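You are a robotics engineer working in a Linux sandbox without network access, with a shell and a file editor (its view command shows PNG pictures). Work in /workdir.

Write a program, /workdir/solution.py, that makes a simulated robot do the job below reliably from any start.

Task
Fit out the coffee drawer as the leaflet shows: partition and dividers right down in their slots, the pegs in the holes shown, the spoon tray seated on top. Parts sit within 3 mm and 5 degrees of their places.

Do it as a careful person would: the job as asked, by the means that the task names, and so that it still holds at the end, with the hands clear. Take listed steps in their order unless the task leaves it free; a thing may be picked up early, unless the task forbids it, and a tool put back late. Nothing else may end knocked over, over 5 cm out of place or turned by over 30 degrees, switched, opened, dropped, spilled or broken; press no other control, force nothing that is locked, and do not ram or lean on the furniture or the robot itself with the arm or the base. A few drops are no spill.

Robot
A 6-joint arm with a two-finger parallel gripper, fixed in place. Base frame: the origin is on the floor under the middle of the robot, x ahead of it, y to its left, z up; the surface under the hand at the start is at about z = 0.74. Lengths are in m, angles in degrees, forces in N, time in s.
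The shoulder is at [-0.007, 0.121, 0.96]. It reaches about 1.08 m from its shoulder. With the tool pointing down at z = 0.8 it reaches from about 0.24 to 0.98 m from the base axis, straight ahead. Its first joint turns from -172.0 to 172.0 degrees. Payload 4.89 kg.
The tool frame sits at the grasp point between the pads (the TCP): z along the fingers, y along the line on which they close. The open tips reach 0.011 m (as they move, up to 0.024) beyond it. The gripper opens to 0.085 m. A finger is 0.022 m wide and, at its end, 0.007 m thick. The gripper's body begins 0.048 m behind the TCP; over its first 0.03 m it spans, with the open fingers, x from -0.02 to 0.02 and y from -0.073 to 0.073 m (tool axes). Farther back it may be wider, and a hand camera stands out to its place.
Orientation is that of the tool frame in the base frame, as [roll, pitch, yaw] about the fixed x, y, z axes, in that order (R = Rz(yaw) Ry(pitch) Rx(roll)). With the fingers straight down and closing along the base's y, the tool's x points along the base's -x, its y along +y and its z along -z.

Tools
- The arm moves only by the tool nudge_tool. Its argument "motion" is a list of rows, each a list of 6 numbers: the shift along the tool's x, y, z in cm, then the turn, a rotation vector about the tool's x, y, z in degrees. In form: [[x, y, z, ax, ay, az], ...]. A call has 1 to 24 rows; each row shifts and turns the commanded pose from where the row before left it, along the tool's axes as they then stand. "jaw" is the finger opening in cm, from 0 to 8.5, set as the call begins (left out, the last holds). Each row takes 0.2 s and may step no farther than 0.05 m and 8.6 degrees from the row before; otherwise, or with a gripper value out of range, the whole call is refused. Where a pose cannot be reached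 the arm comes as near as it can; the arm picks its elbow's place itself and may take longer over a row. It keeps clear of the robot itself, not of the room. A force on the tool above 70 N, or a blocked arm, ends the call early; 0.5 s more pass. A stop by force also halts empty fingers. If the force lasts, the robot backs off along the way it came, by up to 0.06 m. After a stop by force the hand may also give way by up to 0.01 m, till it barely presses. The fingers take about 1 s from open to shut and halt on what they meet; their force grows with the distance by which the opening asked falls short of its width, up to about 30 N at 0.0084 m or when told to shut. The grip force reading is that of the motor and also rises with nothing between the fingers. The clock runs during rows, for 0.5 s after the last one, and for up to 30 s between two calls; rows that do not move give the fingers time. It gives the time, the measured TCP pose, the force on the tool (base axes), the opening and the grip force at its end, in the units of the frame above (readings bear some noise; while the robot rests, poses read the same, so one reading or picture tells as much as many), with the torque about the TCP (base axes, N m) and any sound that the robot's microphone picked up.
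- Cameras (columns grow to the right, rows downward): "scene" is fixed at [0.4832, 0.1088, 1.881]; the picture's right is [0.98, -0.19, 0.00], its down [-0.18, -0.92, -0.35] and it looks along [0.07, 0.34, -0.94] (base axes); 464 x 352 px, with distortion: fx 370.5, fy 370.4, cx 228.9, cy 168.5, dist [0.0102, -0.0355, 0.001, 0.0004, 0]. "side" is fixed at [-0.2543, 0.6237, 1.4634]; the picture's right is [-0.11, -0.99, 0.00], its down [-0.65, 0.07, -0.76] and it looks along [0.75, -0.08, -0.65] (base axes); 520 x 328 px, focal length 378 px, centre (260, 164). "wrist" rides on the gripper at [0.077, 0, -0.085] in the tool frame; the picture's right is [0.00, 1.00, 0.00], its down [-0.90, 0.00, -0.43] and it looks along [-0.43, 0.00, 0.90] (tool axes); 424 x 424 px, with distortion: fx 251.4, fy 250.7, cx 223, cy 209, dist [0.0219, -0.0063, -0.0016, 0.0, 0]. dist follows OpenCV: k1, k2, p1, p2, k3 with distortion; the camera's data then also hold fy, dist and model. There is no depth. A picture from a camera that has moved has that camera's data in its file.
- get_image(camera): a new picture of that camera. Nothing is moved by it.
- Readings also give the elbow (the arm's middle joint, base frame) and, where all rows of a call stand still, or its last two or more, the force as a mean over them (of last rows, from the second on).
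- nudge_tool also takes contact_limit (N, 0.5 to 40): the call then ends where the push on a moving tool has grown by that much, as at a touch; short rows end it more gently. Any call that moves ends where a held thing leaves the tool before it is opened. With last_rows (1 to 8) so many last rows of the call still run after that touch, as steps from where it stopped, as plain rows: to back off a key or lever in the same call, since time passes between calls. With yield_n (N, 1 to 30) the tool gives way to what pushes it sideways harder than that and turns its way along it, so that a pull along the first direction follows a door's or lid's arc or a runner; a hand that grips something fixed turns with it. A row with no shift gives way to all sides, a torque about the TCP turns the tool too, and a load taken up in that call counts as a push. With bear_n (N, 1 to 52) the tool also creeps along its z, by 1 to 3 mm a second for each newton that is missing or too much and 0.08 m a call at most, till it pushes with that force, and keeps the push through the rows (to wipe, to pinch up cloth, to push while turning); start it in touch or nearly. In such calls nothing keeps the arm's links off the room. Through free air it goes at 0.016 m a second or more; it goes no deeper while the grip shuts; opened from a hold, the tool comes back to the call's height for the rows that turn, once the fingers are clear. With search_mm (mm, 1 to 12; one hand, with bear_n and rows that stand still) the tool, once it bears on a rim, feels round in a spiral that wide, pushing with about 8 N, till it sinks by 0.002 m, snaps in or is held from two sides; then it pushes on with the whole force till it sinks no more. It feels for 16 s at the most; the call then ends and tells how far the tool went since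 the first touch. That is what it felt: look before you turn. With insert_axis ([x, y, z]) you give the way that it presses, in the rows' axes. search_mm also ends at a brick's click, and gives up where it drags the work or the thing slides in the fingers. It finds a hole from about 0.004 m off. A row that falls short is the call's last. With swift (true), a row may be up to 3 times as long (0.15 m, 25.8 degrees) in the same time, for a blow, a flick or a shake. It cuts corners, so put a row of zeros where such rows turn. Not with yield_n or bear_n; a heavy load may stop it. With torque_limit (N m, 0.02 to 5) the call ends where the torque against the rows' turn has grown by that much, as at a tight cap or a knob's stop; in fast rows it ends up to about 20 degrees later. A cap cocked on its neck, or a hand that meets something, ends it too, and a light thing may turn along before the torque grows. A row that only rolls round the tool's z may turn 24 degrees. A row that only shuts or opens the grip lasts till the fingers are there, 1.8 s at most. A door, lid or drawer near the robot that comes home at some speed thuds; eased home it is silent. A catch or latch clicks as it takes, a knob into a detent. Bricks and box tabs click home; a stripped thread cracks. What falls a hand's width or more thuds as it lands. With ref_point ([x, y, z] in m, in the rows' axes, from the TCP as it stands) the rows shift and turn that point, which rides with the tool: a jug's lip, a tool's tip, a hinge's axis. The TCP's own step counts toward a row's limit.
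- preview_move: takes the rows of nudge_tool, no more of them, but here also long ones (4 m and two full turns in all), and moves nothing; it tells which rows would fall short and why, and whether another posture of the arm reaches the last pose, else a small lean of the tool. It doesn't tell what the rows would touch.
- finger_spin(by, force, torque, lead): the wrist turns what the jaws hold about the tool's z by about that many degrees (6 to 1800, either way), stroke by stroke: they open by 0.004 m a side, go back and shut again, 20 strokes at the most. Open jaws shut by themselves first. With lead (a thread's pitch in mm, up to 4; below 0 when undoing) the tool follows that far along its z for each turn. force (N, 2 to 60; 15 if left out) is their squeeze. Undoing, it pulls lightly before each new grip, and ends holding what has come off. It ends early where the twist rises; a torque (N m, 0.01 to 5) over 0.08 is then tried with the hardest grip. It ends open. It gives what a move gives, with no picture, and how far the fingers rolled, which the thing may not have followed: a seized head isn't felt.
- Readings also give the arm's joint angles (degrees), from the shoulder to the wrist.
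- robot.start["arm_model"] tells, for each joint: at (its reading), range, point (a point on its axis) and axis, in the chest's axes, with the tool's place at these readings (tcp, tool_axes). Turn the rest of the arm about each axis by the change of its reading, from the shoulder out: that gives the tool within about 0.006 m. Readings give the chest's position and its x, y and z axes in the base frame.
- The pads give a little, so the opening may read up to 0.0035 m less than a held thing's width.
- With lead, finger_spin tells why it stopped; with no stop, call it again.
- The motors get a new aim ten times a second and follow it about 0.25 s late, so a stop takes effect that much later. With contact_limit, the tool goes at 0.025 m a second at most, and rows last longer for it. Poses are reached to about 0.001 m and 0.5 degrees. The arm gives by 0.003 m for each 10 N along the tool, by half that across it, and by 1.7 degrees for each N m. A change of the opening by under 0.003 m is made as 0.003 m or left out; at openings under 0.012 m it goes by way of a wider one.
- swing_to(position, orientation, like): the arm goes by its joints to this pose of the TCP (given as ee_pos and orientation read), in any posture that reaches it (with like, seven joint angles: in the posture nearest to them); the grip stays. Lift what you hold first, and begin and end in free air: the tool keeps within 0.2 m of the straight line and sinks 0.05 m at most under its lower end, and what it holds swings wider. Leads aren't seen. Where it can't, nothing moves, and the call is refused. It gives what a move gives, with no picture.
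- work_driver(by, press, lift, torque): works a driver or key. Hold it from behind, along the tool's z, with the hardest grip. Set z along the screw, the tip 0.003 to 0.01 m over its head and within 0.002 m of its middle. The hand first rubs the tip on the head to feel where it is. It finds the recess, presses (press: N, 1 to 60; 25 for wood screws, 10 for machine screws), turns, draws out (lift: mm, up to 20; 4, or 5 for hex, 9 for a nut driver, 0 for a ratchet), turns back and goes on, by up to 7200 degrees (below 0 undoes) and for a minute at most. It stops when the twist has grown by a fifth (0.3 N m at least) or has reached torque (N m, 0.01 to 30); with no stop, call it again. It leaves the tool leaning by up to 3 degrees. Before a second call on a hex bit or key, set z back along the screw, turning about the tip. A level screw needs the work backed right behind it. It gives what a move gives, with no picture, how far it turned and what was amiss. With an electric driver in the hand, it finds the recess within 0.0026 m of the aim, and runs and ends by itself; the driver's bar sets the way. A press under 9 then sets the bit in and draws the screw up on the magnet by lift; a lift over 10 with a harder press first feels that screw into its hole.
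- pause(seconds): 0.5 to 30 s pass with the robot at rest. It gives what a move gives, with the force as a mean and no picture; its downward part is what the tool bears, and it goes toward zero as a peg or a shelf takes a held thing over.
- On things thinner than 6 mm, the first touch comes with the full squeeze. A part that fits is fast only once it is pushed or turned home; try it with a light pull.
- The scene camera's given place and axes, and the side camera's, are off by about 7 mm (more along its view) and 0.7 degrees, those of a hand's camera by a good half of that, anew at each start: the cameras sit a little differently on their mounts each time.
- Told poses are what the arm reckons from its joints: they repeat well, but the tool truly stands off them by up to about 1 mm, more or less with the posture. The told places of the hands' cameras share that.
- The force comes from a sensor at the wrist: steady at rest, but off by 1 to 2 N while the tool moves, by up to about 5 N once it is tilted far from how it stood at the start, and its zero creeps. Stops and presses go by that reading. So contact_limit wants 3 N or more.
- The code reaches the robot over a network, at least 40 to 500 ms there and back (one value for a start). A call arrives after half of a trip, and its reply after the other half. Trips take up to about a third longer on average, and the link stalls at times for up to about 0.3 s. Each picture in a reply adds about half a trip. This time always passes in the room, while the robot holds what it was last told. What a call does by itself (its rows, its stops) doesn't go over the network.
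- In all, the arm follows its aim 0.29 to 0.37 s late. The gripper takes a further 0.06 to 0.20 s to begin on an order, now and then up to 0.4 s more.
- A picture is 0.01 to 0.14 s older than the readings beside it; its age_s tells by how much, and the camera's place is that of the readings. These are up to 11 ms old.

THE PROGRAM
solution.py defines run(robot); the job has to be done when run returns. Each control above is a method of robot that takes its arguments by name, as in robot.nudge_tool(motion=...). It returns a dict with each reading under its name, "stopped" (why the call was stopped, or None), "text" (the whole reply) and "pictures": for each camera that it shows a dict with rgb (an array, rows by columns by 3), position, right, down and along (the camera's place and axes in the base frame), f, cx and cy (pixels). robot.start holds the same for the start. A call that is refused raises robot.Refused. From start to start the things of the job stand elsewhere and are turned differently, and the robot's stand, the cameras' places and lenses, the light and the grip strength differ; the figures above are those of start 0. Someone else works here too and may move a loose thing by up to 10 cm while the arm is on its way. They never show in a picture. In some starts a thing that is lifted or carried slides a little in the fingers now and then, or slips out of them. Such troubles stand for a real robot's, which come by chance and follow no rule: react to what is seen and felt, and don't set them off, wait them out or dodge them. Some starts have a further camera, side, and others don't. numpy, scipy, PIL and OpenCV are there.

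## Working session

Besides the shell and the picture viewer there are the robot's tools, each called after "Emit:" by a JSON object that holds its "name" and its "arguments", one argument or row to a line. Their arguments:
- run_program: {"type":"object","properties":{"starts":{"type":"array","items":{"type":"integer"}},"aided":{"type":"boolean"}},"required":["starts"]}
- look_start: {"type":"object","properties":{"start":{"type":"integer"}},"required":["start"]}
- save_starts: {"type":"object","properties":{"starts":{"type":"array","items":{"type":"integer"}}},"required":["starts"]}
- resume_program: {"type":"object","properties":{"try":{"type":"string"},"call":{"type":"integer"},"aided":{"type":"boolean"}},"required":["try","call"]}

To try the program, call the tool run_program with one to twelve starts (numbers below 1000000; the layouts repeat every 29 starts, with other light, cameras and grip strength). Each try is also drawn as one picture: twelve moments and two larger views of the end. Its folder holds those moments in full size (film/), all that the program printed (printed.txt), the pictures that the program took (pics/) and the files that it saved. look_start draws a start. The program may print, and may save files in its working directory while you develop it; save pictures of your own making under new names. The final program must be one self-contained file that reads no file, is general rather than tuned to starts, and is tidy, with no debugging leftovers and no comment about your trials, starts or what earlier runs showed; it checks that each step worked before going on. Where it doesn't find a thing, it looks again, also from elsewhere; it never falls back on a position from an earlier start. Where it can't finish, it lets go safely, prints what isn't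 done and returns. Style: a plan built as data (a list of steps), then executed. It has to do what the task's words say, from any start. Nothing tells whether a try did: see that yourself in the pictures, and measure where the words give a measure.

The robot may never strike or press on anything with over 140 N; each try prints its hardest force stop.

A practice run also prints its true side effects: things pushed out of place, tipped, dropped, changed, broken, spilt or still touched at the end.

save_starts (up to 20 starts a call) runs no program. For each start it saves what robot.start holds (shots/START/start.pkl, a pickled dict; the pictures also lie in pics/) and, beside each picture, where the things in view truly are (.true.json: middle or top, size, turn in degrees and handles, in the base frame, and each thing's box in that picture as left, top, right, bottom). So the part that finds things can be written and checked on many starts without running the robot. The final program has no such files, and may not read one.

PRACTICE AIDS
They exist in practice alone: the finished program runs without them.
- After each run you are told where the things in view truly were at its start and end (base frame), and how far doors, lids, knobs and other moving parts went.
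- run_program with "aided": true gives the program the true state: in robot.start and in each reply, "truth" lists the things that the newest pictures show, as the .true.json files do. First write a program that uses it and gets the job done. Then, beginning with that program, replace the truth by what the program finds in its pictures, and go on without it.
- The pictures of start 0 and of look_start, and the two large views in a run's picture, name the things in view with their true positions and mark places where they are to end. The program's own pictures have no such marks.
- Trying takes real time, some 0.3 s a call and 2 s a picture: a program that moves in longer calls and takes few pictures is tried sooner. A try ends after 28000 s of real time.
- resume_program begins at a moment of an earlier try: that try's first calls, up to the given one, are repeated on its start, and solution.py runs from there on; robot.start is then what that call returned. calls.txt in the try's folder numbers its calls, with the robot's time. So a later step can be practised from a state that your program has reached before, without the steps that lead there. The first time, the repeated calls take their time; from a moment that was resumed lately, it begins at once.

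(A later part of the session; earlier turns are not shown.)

```bash
cd /workdir && wc -l src/*.py && cat build.py devhead.py dev.py && cat src/10_model.py
```

```text
  223 src/10_model.py
  173 src/20_arm.py
  224 src/30_view.py
  234 src/40_find.py
  118 src/50_cell.py
   74 src/55_grasp.py
  162 src/60_survey.py
  215 src/65_hand.py
  145 src/70_job.py
 1568 total
import glob,sys
src=''.join(open(f).read() for f in sorted(glob.glob('/workdir/src/[0-9]*.py')))
open('/workdir/core.py','w').write(src)
if len(sys.argv)>1 and sys.argv[1]!='final': src+=''.join(open('/workdir/'+f).read() for f in sys.argv[1:])
if len(sys.argv)>1: open('/workdir/solution.py','w').write(src)


# ---------------- development only
import pickle as _pickle, time as _time, builtins as _b, traceback as _tb
_log = open('log.txt', 'a')
def log(*a):
    _log.write(' '.join(str(np.round(x, 4).tolist()) if isinstance(x, (np.ndarray, float, np.floating)) else str(x) for x in a) + '\n'); _log.flush()
def pp(T):
    return f"{(T[:3,3]*1000).round(1).tolist()} {turn_of(T).round(2).tolist()}"
class Rec:
    def __init__(s, r):
        s._r = r; s.start = r.start; s.Refused = r.Refused; s.n = 0; s.truth = r.start.get('truth'); s.gap = r.start['finger_gap']
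        _pickle.dump(dict(r.start), open('start.pkl', 'wb'))
    def __getattr__(s, name):
        f = getattr(s._r, name)
        def call(**kw):
            r = f(**kw); s.n += 1
            if name == 'get_image':
                s.truth = r.get('truth')
                p = dict(list(r['pictures'].values())[0]); p['rgb'] = cv2.imencode('.png', p['rgb'])[1]; p['truth'] = s.truth; p['gap'] = s.gap
                _pickle.dump(p, open(f'v{s.n:03d}.pkl', 'wb'))
                log(f'#{s.n} image', kw['camera'])
            else:
                s.gap = r.get('finger_gap', s.gap)
                k = {a: b for a, b in kw.items() if a != 'motion'}
                log(f"#{s.n} {name[:5]} rows={len(kw.get('motion', []))} {k or ''} t={r.get('clock')} p={r.get('ee_pos')} o={r.get('orientation')} F={r.get('wrist_force')} M={r.get('moment')} gap={r.get('finger_gap')} g={r.get('grip_force')} J={r.get('joint angles')}",
                    ('STOP ' + str(r['stopped'])) if r.get('stopped') else '', {a: b for a, b in r.items() if a not in ('clock','ee_pos','orientation','wrist_force','moment','finger_gap','grip_force','joint angles','stopped','text','pictures','truth','elbow','chest position','chest axes')} or '')
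            return r
        return call

note = log
_run = run
def run(robot):
    try:
        _run(Rec(robot))
    except Exception:
        log(_tb.format_exc()); print(_tb.format_exc())
"""Fits out the coffee drawer as its leaflet shows.

Lengths are in metres, angles in degrees, poses are 4x4 matrices.  The drawer's frame has its
origin under the middle of the hole grid, x to the drawer's right and y to its back.
"""
import heapq
from collections import namedtuple
from dataclasses import dataclass
from functools import cache, cached_property
from itertools import product

import cv2
import numpy as np
from numpy.linalg import inv, norm
from scipy.ndimage import map_coordinates
from scipy.optimize import least_squares
from scipy.spatial.transform import Rotation


# ------------------------------------------------------------------------------------ geometry

UP = np.array([0.0, 0.0, 1.0])


def shift(x=0.0, y=0.0, z=0.0):
    pose = np.eye(4)
    pose[:3, 3] = x, y, z
    return pose


def turn(x=0.0, y=0.0, z=0.0):
    pose = np.eye(4)
    pose[:3, :3] = cv2.Rodrigues(np.radians([x, y, z], dtype=float))[0]
    return pose


def level_pose(x, y, z, yaw):
    return shift(x, y, z) @ turn(z=yaw)


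def hand_pose(position, heading, tilt=0.0):
    """The tool pointing down, its camera looking along heading, leaning that way by tilt."""
    return shift(*position) @ turn(z=heading) @ turn(y=180 - tilt)


def moved(pose, points):
    return np.asarray(points, float) @ pose[:3, :3].T + pose[:3, 3]


def yaw_of(pose):
    return np.degrees(np.arctan2(pose[1, 0], pose[0, 0]))


def turn_of(pose):
    return Rotation.from_matrix(pose[:3, :3]).as_rotvec(degrees=True)


def wrapped(angle):
    return (angle + 180) % 360 - 180


def apart(a, b):
    """Distance and angle between two poses."""
    step = inv(a) @ b
    return norm(step[:3, 3]), norm(turn_of(step))


def lattice(xs, ys, zs):
    return np.array(list(product(*map(np.atleast_1d, (xs, ys, zs)))), float)


def ring(radius, z, count=24):
    angles = np.arange(count) * 2 * np.pi / count
    return np.c_[radius * np.cos(angles), radius * np.sin(angles), np.full(count, z)]


def between(start, goal, step=0.01, swing=3.0, eased=False):
    """Poses on the straight way from start (left out) to goal."""
    distance, angle = apart(start, goal)
    count = int(np.ceil(max(distance / step, angle / swing, 1) * (1.5 if eased else 1)))
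    share = np.arange(1, count + 1) / count
    if eased:
        share = share * share * (3 - 2 * share)
    rotation = turn_of(inv(start) @ goal)
    poses = np.tile(np.eye(4), (count, 1, 1))
    turns = Rotation.from_rotvec(np.outer(share, rotation), degrees=True).as_matrix()
    poses[:, :3, :3] = start[:3, :3] @ turns
    poses[:, :3, 3] = start[:3, 3] + np.outer(share, goal[:3, 3] - start[:3, 3])
    return poses


class Box(namedtuple("Box", "pose half")):
    @staticmethod
    def spanning(xs, ys, zs):
        limits = np.array([xs, ys, zs], float)
        return Box(shift(*limits.mean(1)), abs(limits[:, 1] - limits[:, 0]) / 2)

    def at(self, pose):
        return Box(pose @ self.pose, self.half)

    @property
    def corners(self):
        return moved(self.pose, lattice([-1, 1], [-1, 1], [-1, 1]) * self.half)

    def distance(self, points):
        beyond = abs(moved(inv(self.pose), points)) - self.half
        return norm(np.maximum(beyond, 0), axis=-1) + np.minimum(beyond.max(-1), 0)

    def hides(self, eye, points):
        back = inv(self.pose)
        eye = moved(back, eye)
        rays = moved(back, points) - eye + 1e-12
        a, b = (-self.half - eye) / rays, (self.half - eye) / rays
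        enter, leave = np.minimum(a, b).max(-1), np.maximum(a, b).min(-1)
        return (enter < leave) & (enter > 0) & (enter < 0.99)


def placed(boxes, pose):
    return [box.at(pose) for box in boxes]


# ------------------------------------------------------------------------------------- the kit

TABLE_Z, FLOOR_Z, BOARD_Z, RIM_Z, PANEL_Z = 0.740, 0.752, 0.7645, 0.826, 0.846
RACK_Z, RACK_PITCH = 0.746, 0.036
HOLE_PITCH, HOLE_RADIUS = 0.032, 0.0049
HOLES = lattice((np.arange(4) - 1.5) * HOLE_PITCH, (np.arange(6) - 2.5) * HOLE_PITCH, BOARD_Z)
PEG_RADIUS, PEG_BODY, PIN_RADIUS, PIN_LENGTH = 0.011, 0.058, 0.0048, 0.011
TRAY_FEET = 0.008

WALL_BOXES = [Box.spanning(*limits) for limits in (
    ((-0.2845, -0.2727), (-0.117, 0.117), (TABLE_Z, RIM_Z)),
    ((0.0875, 0.0995), (-0.117, 0.117), (TABLE_Z, RIM_Z)),
    ((-0.2845, 0.0995), (0.105, 0.117), (TABLE_Z, RIM_Z)),
    ((-0.2845, 0.0995), (-0.117, -0.105), (TABLE_Z, RIM_Z)),
    ((-0.2975, 0.1125), (-0.137, -0.117), (TABLE_Z, PANEL_Z)),
    ((-0.160, -0.025), (-0.172, -0.137), (0.785, 0.836)))]
FLOOR_BOX = Box.spanning((-0.2845, 0.0995), (-0.117, 0.117), (TABLE_Z, FLOOR_Z))
BOARD_BOX = Box.spanning((-0.086, 0.0875), (-0.105, 0.105), (TABLE_Z, BOARD_Z))
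DRAWER_BOXES = WALL_BOXES + [FLOOR_BOX, BOARD_BOX]
RACK_BOX = Box.spanning((-0.080, 0.080), (-0.105, 0.105), (TABLE_Z, 0.760))
SHEET = shift(z=0.949) @ turn(x=54)
SHEET_HALF = (0.210, 0.164)
LEAFLET_BOXES = [Box.spanning((-0.212, 0.212), (-0.166, 0.166), (-0.03, 0.002)).at(SHEET),
                 Box.spanning((-0.217, 0.217), (-0.108, 0.100), (TABLE_Z, 0.820))]


@dataclass(frozen=True)
class Kind:
    """A sort of part.  Its frame lies in the middle of its main body, z up as it is fitted."""
    name: str
    size: tuple
    colour: str
    notches: tuple = ()

    @property
    def half(self):
        return np.array(self.size) / 2

    @property
    def box(self):
        return Box(np.eye(4), self.half)

    @property
    def turns(self):
        """The turns that leave the part as it is."""
        return np.array([turn(z=angle) for angle in range(0, 360, 15 if self is PEG else 180)])


PARTITION = Kind("partition", (0.216, 0.009, 0.070), "red")
LONG = Kind("long divider", (0.216, 0.006, 0.050), "pale", (-0.052, 0.0, 0.052))
CROSS = Kind("cross divider", (0.1775, 0.006, 0.050), "brown")
PEG = Kind("peg", (2 * PEG_RADIUS, 2 * PEG_RADIUS, PEG_BODY), "red")
TRAY = Kind("spoon tray", (0.200, 0.056, 0.020), "red")
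BLOCK = Kind("peg block", (0.210, 0.040, 0.020), "brown")
RACK_ORDER = (PARTITION, LONG, LONG, CROSS, CROSS, CROSS)

PEG_OUTLINE = np.vstack([ring(PEG_RADIUS, -PEG_BODY / 2), ring(PEG_RADIUS, PEG_BODY / 2 - 0.002),
                         ring(PEG_RADIUS - 0.002, PEG_BODY / 2)])
PIN_BOX = Box.spanning((-PIN_RADIUS, PIN_RADIUS), (-PIN_RADIUS, PIN_RADIUS),
                       (-PEG_BODY / 2 - PIN_LENGTH, -PEG_BODY / 2))


@dataclass(eq=False)
class Part:
    kind: Kind
    pose: np.ndarray

    @property
    def boxes(self):
        return placed([self.kind.box] + [PIN_BOX] * (self.kind is PEG), self.pose)

    @property
    def outline(self):
        return PEG_OUTLINE if self.kind is PEG else self.kind.box.corners


# ------------------------------------------------------------------------------------ the plan

Step = namedtuple("Step", "label kind place")

LANE_X, LANE_HALF = -0.1857, 0.029
PLAN = [
    Step("partition", PARTITION, level_pose(-0.0924, 0, FLOOR_Z + 0.035, 90)),
    Step("right long divider", LONG, level_pose(LANE_X + LANE_HALF, 0, FLOOR_Z + 0.025, 90)),
    Step("left long divider", LONG, level_pose(LANE_X - LANE_HALF, 0, FLOOR_Z + 0.025, 90)),
    Step("middle cross divider", CROSS, level_pose(LANE_X, 0, FLOOR_Z + 0.025, 0)),
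    Step("back cross divider", CROSS, level_pose(LANE_X, 0.052, FLOOR_Z + 0.025, 0)),
    Step("front cross divider", CROSS, level_pose(LANE_X, -0.052, FLOOR_Z + 0.025, 0)),
    Step("back left peg", PEG, shift(-0.048, 0.048, BOARD_Z + PEG_BODY / 2)),
    Step("back right peg", PEG, shift(0.048, 0.048, BOARD_Z + PEG_BODY / 2)),
    Step("front left peg", PEG, shift(-0.048, -0.048, BOARD_Z + PEG_BODY / 2)),
    Step("front right peg", PEG, shift(0.048, -0.048, BOARD_Z + PEG_BODY / 2)),
    Step("spoon tray", TRAY, level_pose(LANE_X, 0, FLOOR_Z + 0.060, 90)),
]


class Trouble(Exception):
    """A move or a look did not turn out as it should."""


class GiveUp(Exception):
    """The job cannot be finished."""
```

```bash
cd /workdir && cat src/20_arm.py src/30_view.py
```

```text
# ----------------------------------------------------------------------------------- the robot

OPEN = 0.085


def tip_reach(gap):
    """How far the finger tips stand beyond the TCP at this opening."""
    return np.sqrt(0.0575 ** 2 - (gap / 2 - 0.0056) ** 2) - 0.033


@cache
def hand_spheres(gap):
    """The gripper and its camera as rows of x, y, z, radius in the tool frame."""
    tip, side = tip_reach(gap), gap / 2
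    swing = np.arccos((side - 0.0056) / 0.0575) - 1.0
    crank = (0.0306 + 0.0318 * np.cos(swing), -0.0835 + 0.0318 * np.sin(swing))
    knuckle, hinge = (side + 0.0255, tip - 0.051), (side + 0.0075, tip - 0.0445)
    links = (((side + 0.0037, tip - 0.0035), (side + 0.0037, tip - 0.035), 0.0038, (-0.0076, 0, 0.0076)),
             ((side + 0.007, tip - 0.038), knuckle, 0.007, (-0.007, 0.007)),
             (knuckle, crank, 0.008, (0,)), (crank, (0.0306, -0.0835), 0.010, (0,)),
             (hinge, (0.0132, -0.0775), 0.008, (-0.012, 0.012)))
    finger = np.array([(x, y, z, radius) for start, end, radius, xs in links for x in xs
                       for y, z in np.linspace(start, end, int(norm(np.subtract(end, start)) / radius / 1.4) + 2)]
                      + [(0, 0.018, -0.083, 0.022), (0, 0.012, -0.100, 0.031)])
    body = [(0, 0, -0.122, 0.040), (0, 0, -0.148, 0.042), (0, 0, -0.180, 0.046),
            (0.050, 0, -0.110, 0.020), (0.083, 0, -0.098, 0.026)]
    return np.vstack([finger, finger * (1, -1, 1, 1), body])


def hand_boxes(gap):
    """What of the hand its own camera sees, in the tool frame."""
    tip, side = tip_reach(gap), gap / 2
    boxes = [Box.spanning((-0.030, 0.024), (-0.04, 0.04), (-0.075, -0.060))]
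    for sign in (-1, 1):
        boxes += [Box.spanning(xs, sign * np.array(ys), zs) for xs, ys, zs in (
            ((-0.0115, 0.0115), (side, side + 0.009), (tip - 0.038, tip)),
            ((-0.015, 0.015), (side, side + 0.034), (tip - 0.060, tip - 0.030)),
            ((-0.020, 0.020), (side * 0.6, 0.075), (-0.075, tip - 0.042)))]
    return boxes


def part_spheres(kind):
    """A held part as spheres in its own frame."""
    if kind is PEG:
        pin = [(0, 0, -PEG_BODY / 2 - PIN_LENGTH + PIN_RADIUS, PIN_RADIUS)]
        return np.array([(0, 0, z, PEG_RADIUS) for z in (-0.019, 0, 0.019)] + pin)
    radius = 0.003
    spans = [np.linspace(-h, h, int(np.ceil(h / 0.012)) + 1) for h in kind.half - radius]
    return np.c_[lattice(*spans), np.full(np.prod([len(s) for s in spans]), radius)]


class Kinematics:
    """Closed-form posture of the arm (elbow up) from the robot's own description of its joints."""

    def __init__(self, start):
        model = start["arm_model"]
        points = np.array(model["point"]) + start["chest position"]
        axes, tcp = np.array(model["axis"]), np.array(model["tcp"]) + start["chest position"]
        side = axes[1] / norm(axes[1])

        def in_plane(a, b):
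            return norm(np.cross(points[a] - points[b], side))

        self.base = points[0]
        self.upper, self.fore = in_plane(1, 3), in_plane(3, 4)
        wrist = points[5] + axes[5] * ((points[6] - points[5]) @ axes[5])
        self.link = norm(np.cross(wrist - points[4], side))
        self.offset, self.tool = (wrist - self.base) @ side, norm(tcp - wrist)

    def bearing(self, position):
        return np.degrees(np.arctan2(position[1] - self.base[1], position[0] - self.base[0]))

    def solve(self, poses):
        """For each pose: the reach to spare (below 0 if there is none) and spheres round the arm."""
        x_axis, z_axis = poses[:, :3, 0], poses[:, :3, 2]
        wrist = poses[:, :3, 3] - self.tool * z_axis - self.base
        radius = np.maximum(np.hypot(wrist[:, 0], wrist[:, 1]), self.offset + 1e-6)
        pan = np.arctan2(wrist[:, 1], wrist[:, 0]) - np.arcsin(self.offset / radius)
        ahead = np.c_[np.cos(pan), np.sin(pan), 0 * pan]
        side = np.cross(UP, ahead)
        link = np.cross(z_axis, side)
        bend = norm(link, axis=1)
        link /= bend[:, None] + 1e-9
        roll = np.degrees(np.arctan2((np.cross(link, z_axis) * x_axis).sum(1), -(link * x_axis).sum(1)))
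        knuckle = wrist - self.link * link
        out, rise = (knuckle * ahead).sum(1), knuckle[:, 2]
        span = np.hypot(out, rise)
        spare = np.minimum(self.upper + self.fore - 0.004 - span, out - 0.20)
        spare[(abs(roll) > 168) | (bend < 0.35) | ((link * ahead).sum(1) < -0.1)] = -1
        cosine = (span ** 2 + self.upper ** 2 - self.fore ** 2) / (2 * span * self.upper)
        lift = np.arctan2(rise, out) + np.arccos(np.clip(cosine, -1, 1))
        elbow = self.upper * (np.cos(lift)[:, None] * ahead + np.outer(np.sin(lift), UP))
        forearm_end = knuckle - self.offset * side
        centres = [wrist, wrist - 0.03 * z_axis, wrist - 0.05 * link, knuckle, knuckle - 0.03 * link,
                   knuckle - 0.06 * side, forearm_end, forearm_end - 0.02 * side]
        centres += [forearm_end + share * (elbow - forearm_end) for share in (0.2, 0.4, 0.6)]
        return spare, np.stack(centres, 1) + self.base, np.array([0.052] * 8 + [0.045] * 3)

    def clearance(self, poses, spheres, boxes, margin=0.05):
        """Least gap of hand and arm to the boxes and the table at each pose; -1 out of reach."""
        poses = np.asarray(poses).reshape(-1, 4, 4)
        spare, arm, arm_radii = self.solve(poses)
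        result = np.full(len(poses), -1.0)
        good = spare > 0
        hand = spheres[:, :3] @ poses[good, :3, :3].transpose(0, 2, 1) + poses[good, None, :3, 3]
        centres, radii = np.concatenate([hand, arm[good]], 1), np.r_[spheres[:, 3], arm_radii]
        gaps = np.minimum(centres[..., 2] - radii - TABLE_Z + 0.003, margin)
        for box in boxes:
            near = centres[..., 2] - radii < box.corners[:, 2].max() + margin
            gaps[near] = np.minimum(gaps[near], box.distance(centres[near]) - radii[near.nonzero()[1]])
        result[good] = gaps.min(1)
        return result


class Arm:
    """Moves the tool to poses in the base frame; keeps the pose last asked for and the latest readings."""

    def __init__(self, robot):
        self.robot, self.reading = robot, robot.start
        self.aim = self.pose

    @property
    def pose(self):
        pose = shift(*self.reading["ee_pos"])
        pose[:3, :3] = Rotation.from_euler("xyz", self.reading["orientation"], degrees=True).as_matrix()
        return pose

    @property
    def gap(self):
        return self.reading["finger_gap"]

    @property
    def load(self):
        """Force and torque on the tool."""
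        return np.r_[self.reading.get("mean force", self.reading["wrist_force"]), self.reading["moment"]]

    def follow(self, poses, **options):
        """Goes through the poses, one to a row; tells whether it got to the last."""
        for first in range(0, len(poses), 24):
            chain = [self.aim, *poses[first:first + 24]]
            steps = [inv(a) @ b for a, b in zip(chain, chain[1:])]
            rows = [[float(value) for value in (*step[:3, 3] * 100, *turn_of(step))] for step in steps]
            self.reading = self.robot.nudge_tool(motion=rows, **options)
            stopped, self.aim = self.reading["stopped"], chain[-1]
            if stopped and "row's line" in stopped:
                line = np.concatenate([between(a, b, 0.0001) for a, b in zip(chain, chain[1:])])
                self.aim = line[norm(line[:, :3, 3] - self.pose[:3, 3], axis=1).argmin()]
            elif stopped:
                self.aim = self.pose
            if stopped:
                return False
        return True

    def glide(self, *goals):
        chain = [self.aim, *goals]
        poses = [pose for a, b in zip(chain, goals) for pose in between(a, b, 0.04, 8.0, eased=True)]
        return self.follow(poses + poses[-1:])

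    def retrim(self):
        """In free air: takes up the creep between the pose asked for and the pose reached."""
        self.aim = shift(*0.4 * (self.pose - self.aim)[:3, 3]) @ self.aim

    def feel(self, goal, limit, step=0.004):
        """Goes slowly towards goal; tells whether it got there without meeting anything."""
        return self.follow([*between(self.aim, goal, step, 1.0), goal, goal, goal], contact_limit=limit)

    def rest(self, rows=3, **options):
        return self.follow([self.aim] * rows, **options)

    def set_gap(self, gap):
        self.rest(1, jaw=round(float(gap) * 100, 2))


# ------------------------------------------------------------------------------------ pictures

def soft(value, threshold, width):
    return np.clip((value - threshold) / width, -1, 1)


def table_tint(rgb):
    """The colour cast of a picture, read off its grey parts."""
    pixels = np.log(cv2.blur(rgb, (5, 5))[::4, ::4].reshape(-1, 3) + 4.0)
    tints, tint = pixels - pixels[:, 1:2], np.zeros(3)
    for width in (0.2, 0.1):
        grey = (abs(tints - tint).max(1) < width) & (pixels[:, 1] > 4.0) & (pixels[:, 1] < 5.3)
        if grey.sum() > 100:
            tint = np.median(tints[grey], 0)
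    return np.exp(tint)


class View:
    """One picture with its camera.  'told' is the camera's pose as given, 'pose' as corrected."""

    def __init__(self, picture, tint=None, correction=np.eye(4)):
        rgb = np.asarray(picture["rgb"], np.float32)
        self.tint = table_tint(rgb) if tint is None else tint
        self.rgb = (rgb / self.tint).astype(np.float32)
        self.focal = np.array([picture["f"], picture.get("fy", picture["f"])], float)
        self.centre = np.array([picture["cx"], picture["cy"]], float) - 0.5
        self.dist = np.array(picture.get("dist", np.zeros(5)), float)
        self.told = shift(*picture["position"])
        axes = np.array([picture["right"], picture["down"], picture["along"]], float).T
        self.told[:3, :3] = Rotation.from_matrix(axes).as_matrix()
        self.pose = self.told @ correction
        self.free = np.ones(rgb.shape[:2], np.float32)
        self.tool = None

    @property
    def eye(self):
        return self.pose[:3, 3]

    def project(self, points, pose=None):
        local = moved(inv(self.pose if pose is None else pose), points)
        depth = np.maximum(local[..., 2], 1e-3)
        x, y = np.clip(local[..., 0] / depth, -30, 30), np.clip(local[..., 1] / depth, -30, 30)
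        k1, k2, p1, p2, k3 = self.dist
        r2 = np.minimum(x * x + y * y, 1.6)
        gain = 1 + r2 * (k1 + r2 * (k2 + r2 * k3))
        bent = np.stack([x * gain + 2 * p1 * x * y + p2 * (r2 + 2 * x * x),
                         y * gain + 2 * p2 * x * y + p1 * (r2 + 2 * y * y)], -1)
        return bent * self.focal + self.centre

    def on_plane(self, pixels, z):
        ideal = cv2.undistortPoints(((pixels - self.centre) / self.focal)[:, None], np.eye(3), self.dist)
        rays = np.c_[ideal[:, 0], np.ones(len(pixels))] @ self.pose[:3, :3].T
        return self.eye + rays * ((z - self.eye[2]) / np.minimum(rays[:, 2:], -1e-3))

    def cover(self, points, grow=0):
        """Mask of the pixels that the convex body with these corners covers."""
        mask = np.zeros(self.free.shape, np.uint8)
        hull = cv2.convexHull(np.round(self.project(points) * 16).astype(np.int32))
        cv2.fillConvexPoly(mask, hull, 1, shift=4)
        return cv2.dilate(mask, np.ones((2 * grow + 1, 2 * grow + 1), np.uint8)) > 0

    def read(self, image, pixels, order=1):
        return map_coordinates(image, [pixels[..., 1], pixels[..., 0]], order=order, cval=0.0)

    def sees(self, points, boxes=()):
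        seen = self.read(self.free, self.project(points)) > 0.99
        for box in boxes:
            seen &= ~box.hides(self.eye, points)
        return seen

    @cached_property
    def levels(self):
        """Channels that are linear in the light, for placing edges."""
        r, g, b = np.moveaxis(self.rgb, 2, 0)
        return {"red": r - 1.55 * g + 0.55 * b, "light": (r + g) / 2, "dark": -(r + g) / 2,
                "pale": (r + g) / 2 - 0.3 * b, "brown": r - 0.7 * b}

    @cached_property
    def marks(self):
        """Maps that read 1 where a thing of some colour shows and -1 where it does not."""
        r, g, b = np.moveaxis(np.log(cv2.GaussianBlur(self.rgb, (0, 0), 0.7) + 4), 2, 0)
        red = soft((r - g) - 0.55 * (g - b), 0.22, 0.08)
        warm = soft(0.6 * (r - g) + (g - b), 0.19, 0.08)
        light = (r + g) / 2
        grey_level = np.median(light[(warm < 0) & (self.free > 0)]) if (warm < 0).any() else light.mean()
        return {"red": red, "warm": warm, "wood": np.minimum(warm, -red),
                "white": np.minimum(soft(b, grey_level + 0.15, 0.1), soft(r - b, 0.3, -0.05)),
                "ridge": soft(light - cv2.GaussianBlur(light, (0, 0), 5), 0.0, 0.3)}


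Patch = namedtuple("Patch", "mark points weight")
Outline = namedtuple("Outline", "level corners")


def score_map(views, patches, frame, xs, ys, yaws, cell, boxes=(), marks=None):
    """How well a pattern fits at each yaw, y and x of a level frame, from -1 to 1."""
    pad = int(max(norm(patch.points[:, :2], axis=1).max() for patch in patches) / cell) + 2
    width, height = int((xs[1] - xs[0]) / cell) + 1, int((ys[1] - ys[0]) / cell) + 1
    x, y = np.meshgrid(xs[0] + np.arange(-pad, width + pad) * cell,
                       ys[0] + np.arange(-pad, height + pad) * cell)
    scores, maps = np.zeros((len(yaws), height, width), np.float32), {}
    for patch in patches:
        for z in np.unique(patch.points[:, 2]):
            if (patch.mark, z) not in maps:
                ground = moved(frame, np.stack([x, y, np.full_like(x, z)], -1))
                seen = np.array([view.sees(ground, boxes) for view in views])
                values = np.array([view.read((marks[view] if marks else view.marks)[patch.mark],
                                             view.project(ground)) for view in views])
                maps[patch.mark, z] = ((values * seen).sum(0) / np.maximum(seen.sum(0), 1)).astype(np.float32)
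            layer = maps[patch.mark, z] * np.float32(patch.weight / len(patch.points))
            for score, yaw in zip(scores, yaws):
                spots = moved(turn(z=yaw), patch.points[patch.points[:, 2] == z])[:, :2]
                for i, j in np.round(spots / cell).astype(int) + pad:
                    score += layer[j:j + height, i:i + width]
    return scores / sum(abs(patch.weight) for patch in patches)


def search(views, patches, frame, xs, ys, yaws, cell=0.003, **options):
    """The level pose within the given ranges of a frame at which a pattern fits best, and its score."""
    scores = score_map(views, patches, frame, xs, ys, yaws, cell, **options)
    k, j, i = np.unravel_index(scores.argmax(), scores.shape)
    return frame @ level_pose(xs[0] + i * cell, ys[0] + j * cell, 0, yaws[k]), float(scores[k, j, i])


Edges = namedtuple("Edges", "points pixels normals tried")


def find_edges(view, pose, outlines, reach, boxes=(), avoid=None):
    """Follows the outlines of convex bodies and finds where, across them, their level falls."""
    found, tried = [], 0
    across = np.arange(-reach - 1, reach + 1.01, 0.5)
    for outline in outlines:
        pixels = view.project(moved(pose, outline.corners))
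        hull = cv2.convexHull(pixels.astype(np.float32), returnPoints=False).ravel()
        lengths = norm(pixels[np.roll(hull, -1)] - pixels[hull], axis=1)
        ends = np.cumsum(lengths)
        along = np.arange(0.7, ends[-1], max(1.5, ends[-1] / 2500))
        side = np.searchsorted(ends, along)
        share = (1 - (ends[side] - along) / lengths[side])[:, None]
        first, second = outline.corners[hull[side]], outline.corners[np.roll(hull, -1)[side]]
        points = first + share * (second - first)
        start = view.project(moved(pose, points))
        tangents = view.project(moved(pose, points + 0.01 * (second - first))) - start
        normals = tangents[:, ::-1] * (1, -1) / (norm(tangents, axis=1, keepdims=True) + 1e-12)
        lines = start[:, None] + across[None, :, None] * normals[:, None]
        usable = view.sees(moved(pose, points), boxes) & (view.read(view.free, lines).min(1) > 0.99)
        if avoid is not None:
            usable &= view.read(avoid.astype(np.float32), start + 1.5 * normals) < 0.1
        points, start, normals, lines = points[usable], start[usable], normals[usable], lines[usable]
        tried += len(points)
        if not len(points):
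            continue
        sideways = normals[:, None, ::-1] * (1, -1)
        profile = sum(view.read(view.levels[outline.level], lines + k * sideways) for k in (-0.7, 0, 0.7)) / 3
        fall = profile[:, :-2] - profile[:, 2:]
        offsets = across[1:-1]
        peak = 1 + (fall * np.exp(-0.5 * (offsets / (reach + 0.5)) ** 2))[:, 1:-1].argmax(1)
        before, top, after = (fall[np.arange(len(peak)), peak + k] for k in (-1, 0, 1))
        lift = np.clip(0.5 * (after - before) / np.maximum(2 * top - before - after, 1e-3), -1, 1)
        clear = (top > 4) & (top > 0.9 * np.maximum(before, after))
        edge = start + (offsets[peak] + 0.5 * lift)[:, None] * normals
        found.append((points[clear], edge[clear], normals[clear]))
    if not found:
        return Edges(np.zeros((0, 3)), np.zeros((0, 2)), np.zeros((0, 2)), 0)
    return Edges(*map(np.concatenate, zip(*found)), tried)


def edge_errors(view, pose, edges, camera=None):
    return ((view.project(moved(pose, edges.points), camera) - edges.pixels) * edges.normals).sum(1)


def nudged(pose, change):
    return pose @ shift(*change[:3]) @ turn(*change[3:6])


class Fit(namedtuple("Fit", "pose count tried")):
    """A fitted pose, with how many of the points tried along the outline were found in their place."""

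    @property
    def support(self):
        return self.count / max(self.tried, 1)

    @property
    def merit(self):
        return 2 * self.count - self.tried


def fit_pose(views, pose, outlines, freedom, reaches=(6, 3, 2, 2), boxes=(), avoid=None, carried=False):
    """Lays outlines onto the pictures' edges.

    freedom tells how far the pose may be off along and about its own axes.  With carried, the pose
    is one in the tool's frame.
    """
    freedom = np.array(freedom, float)
    loose = freedom > 0
    frames = [view.tool if carried else np.eye(4) for view in views]

    def posed(values):
        change = np.zeros(6)
        change[loose] = values * freedom[loose]
        return nudged(pose, change)

    def errors(values):
        trial = posed(values)
        return np.concatenate([edge_errors(view, frame @ trial, found)
                               for view, frame, found in zip(views, frames, edges)])

    values = np.zeros(loose.sum())
    for reach in reaches:
        edges = [find_edges(view, frame @ posed(values), outlines, reach, boxes, avoid and avoid[view])
                 for view, frame in zip(views, frames)]
        tried = sum(found.tried for found in edges)
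        if sum(len(found.points) for found in edges) < 10:
            return Fit(pose, 0, tried)
        scale = reach / 4

        def cost(trial):
            error = errors(trial)
            return np.r_[np.sign(error) * scale * np.sqrt(np.log1p((error / scale) ** 2)), trial]

        values = least_squares(cost, values, diff_step=1e-4, max_nfev=15, x_scale=1.0).x
    return Fit(posed(values), int((abs(errors(values)) < 1.0).sum()), tried)
```

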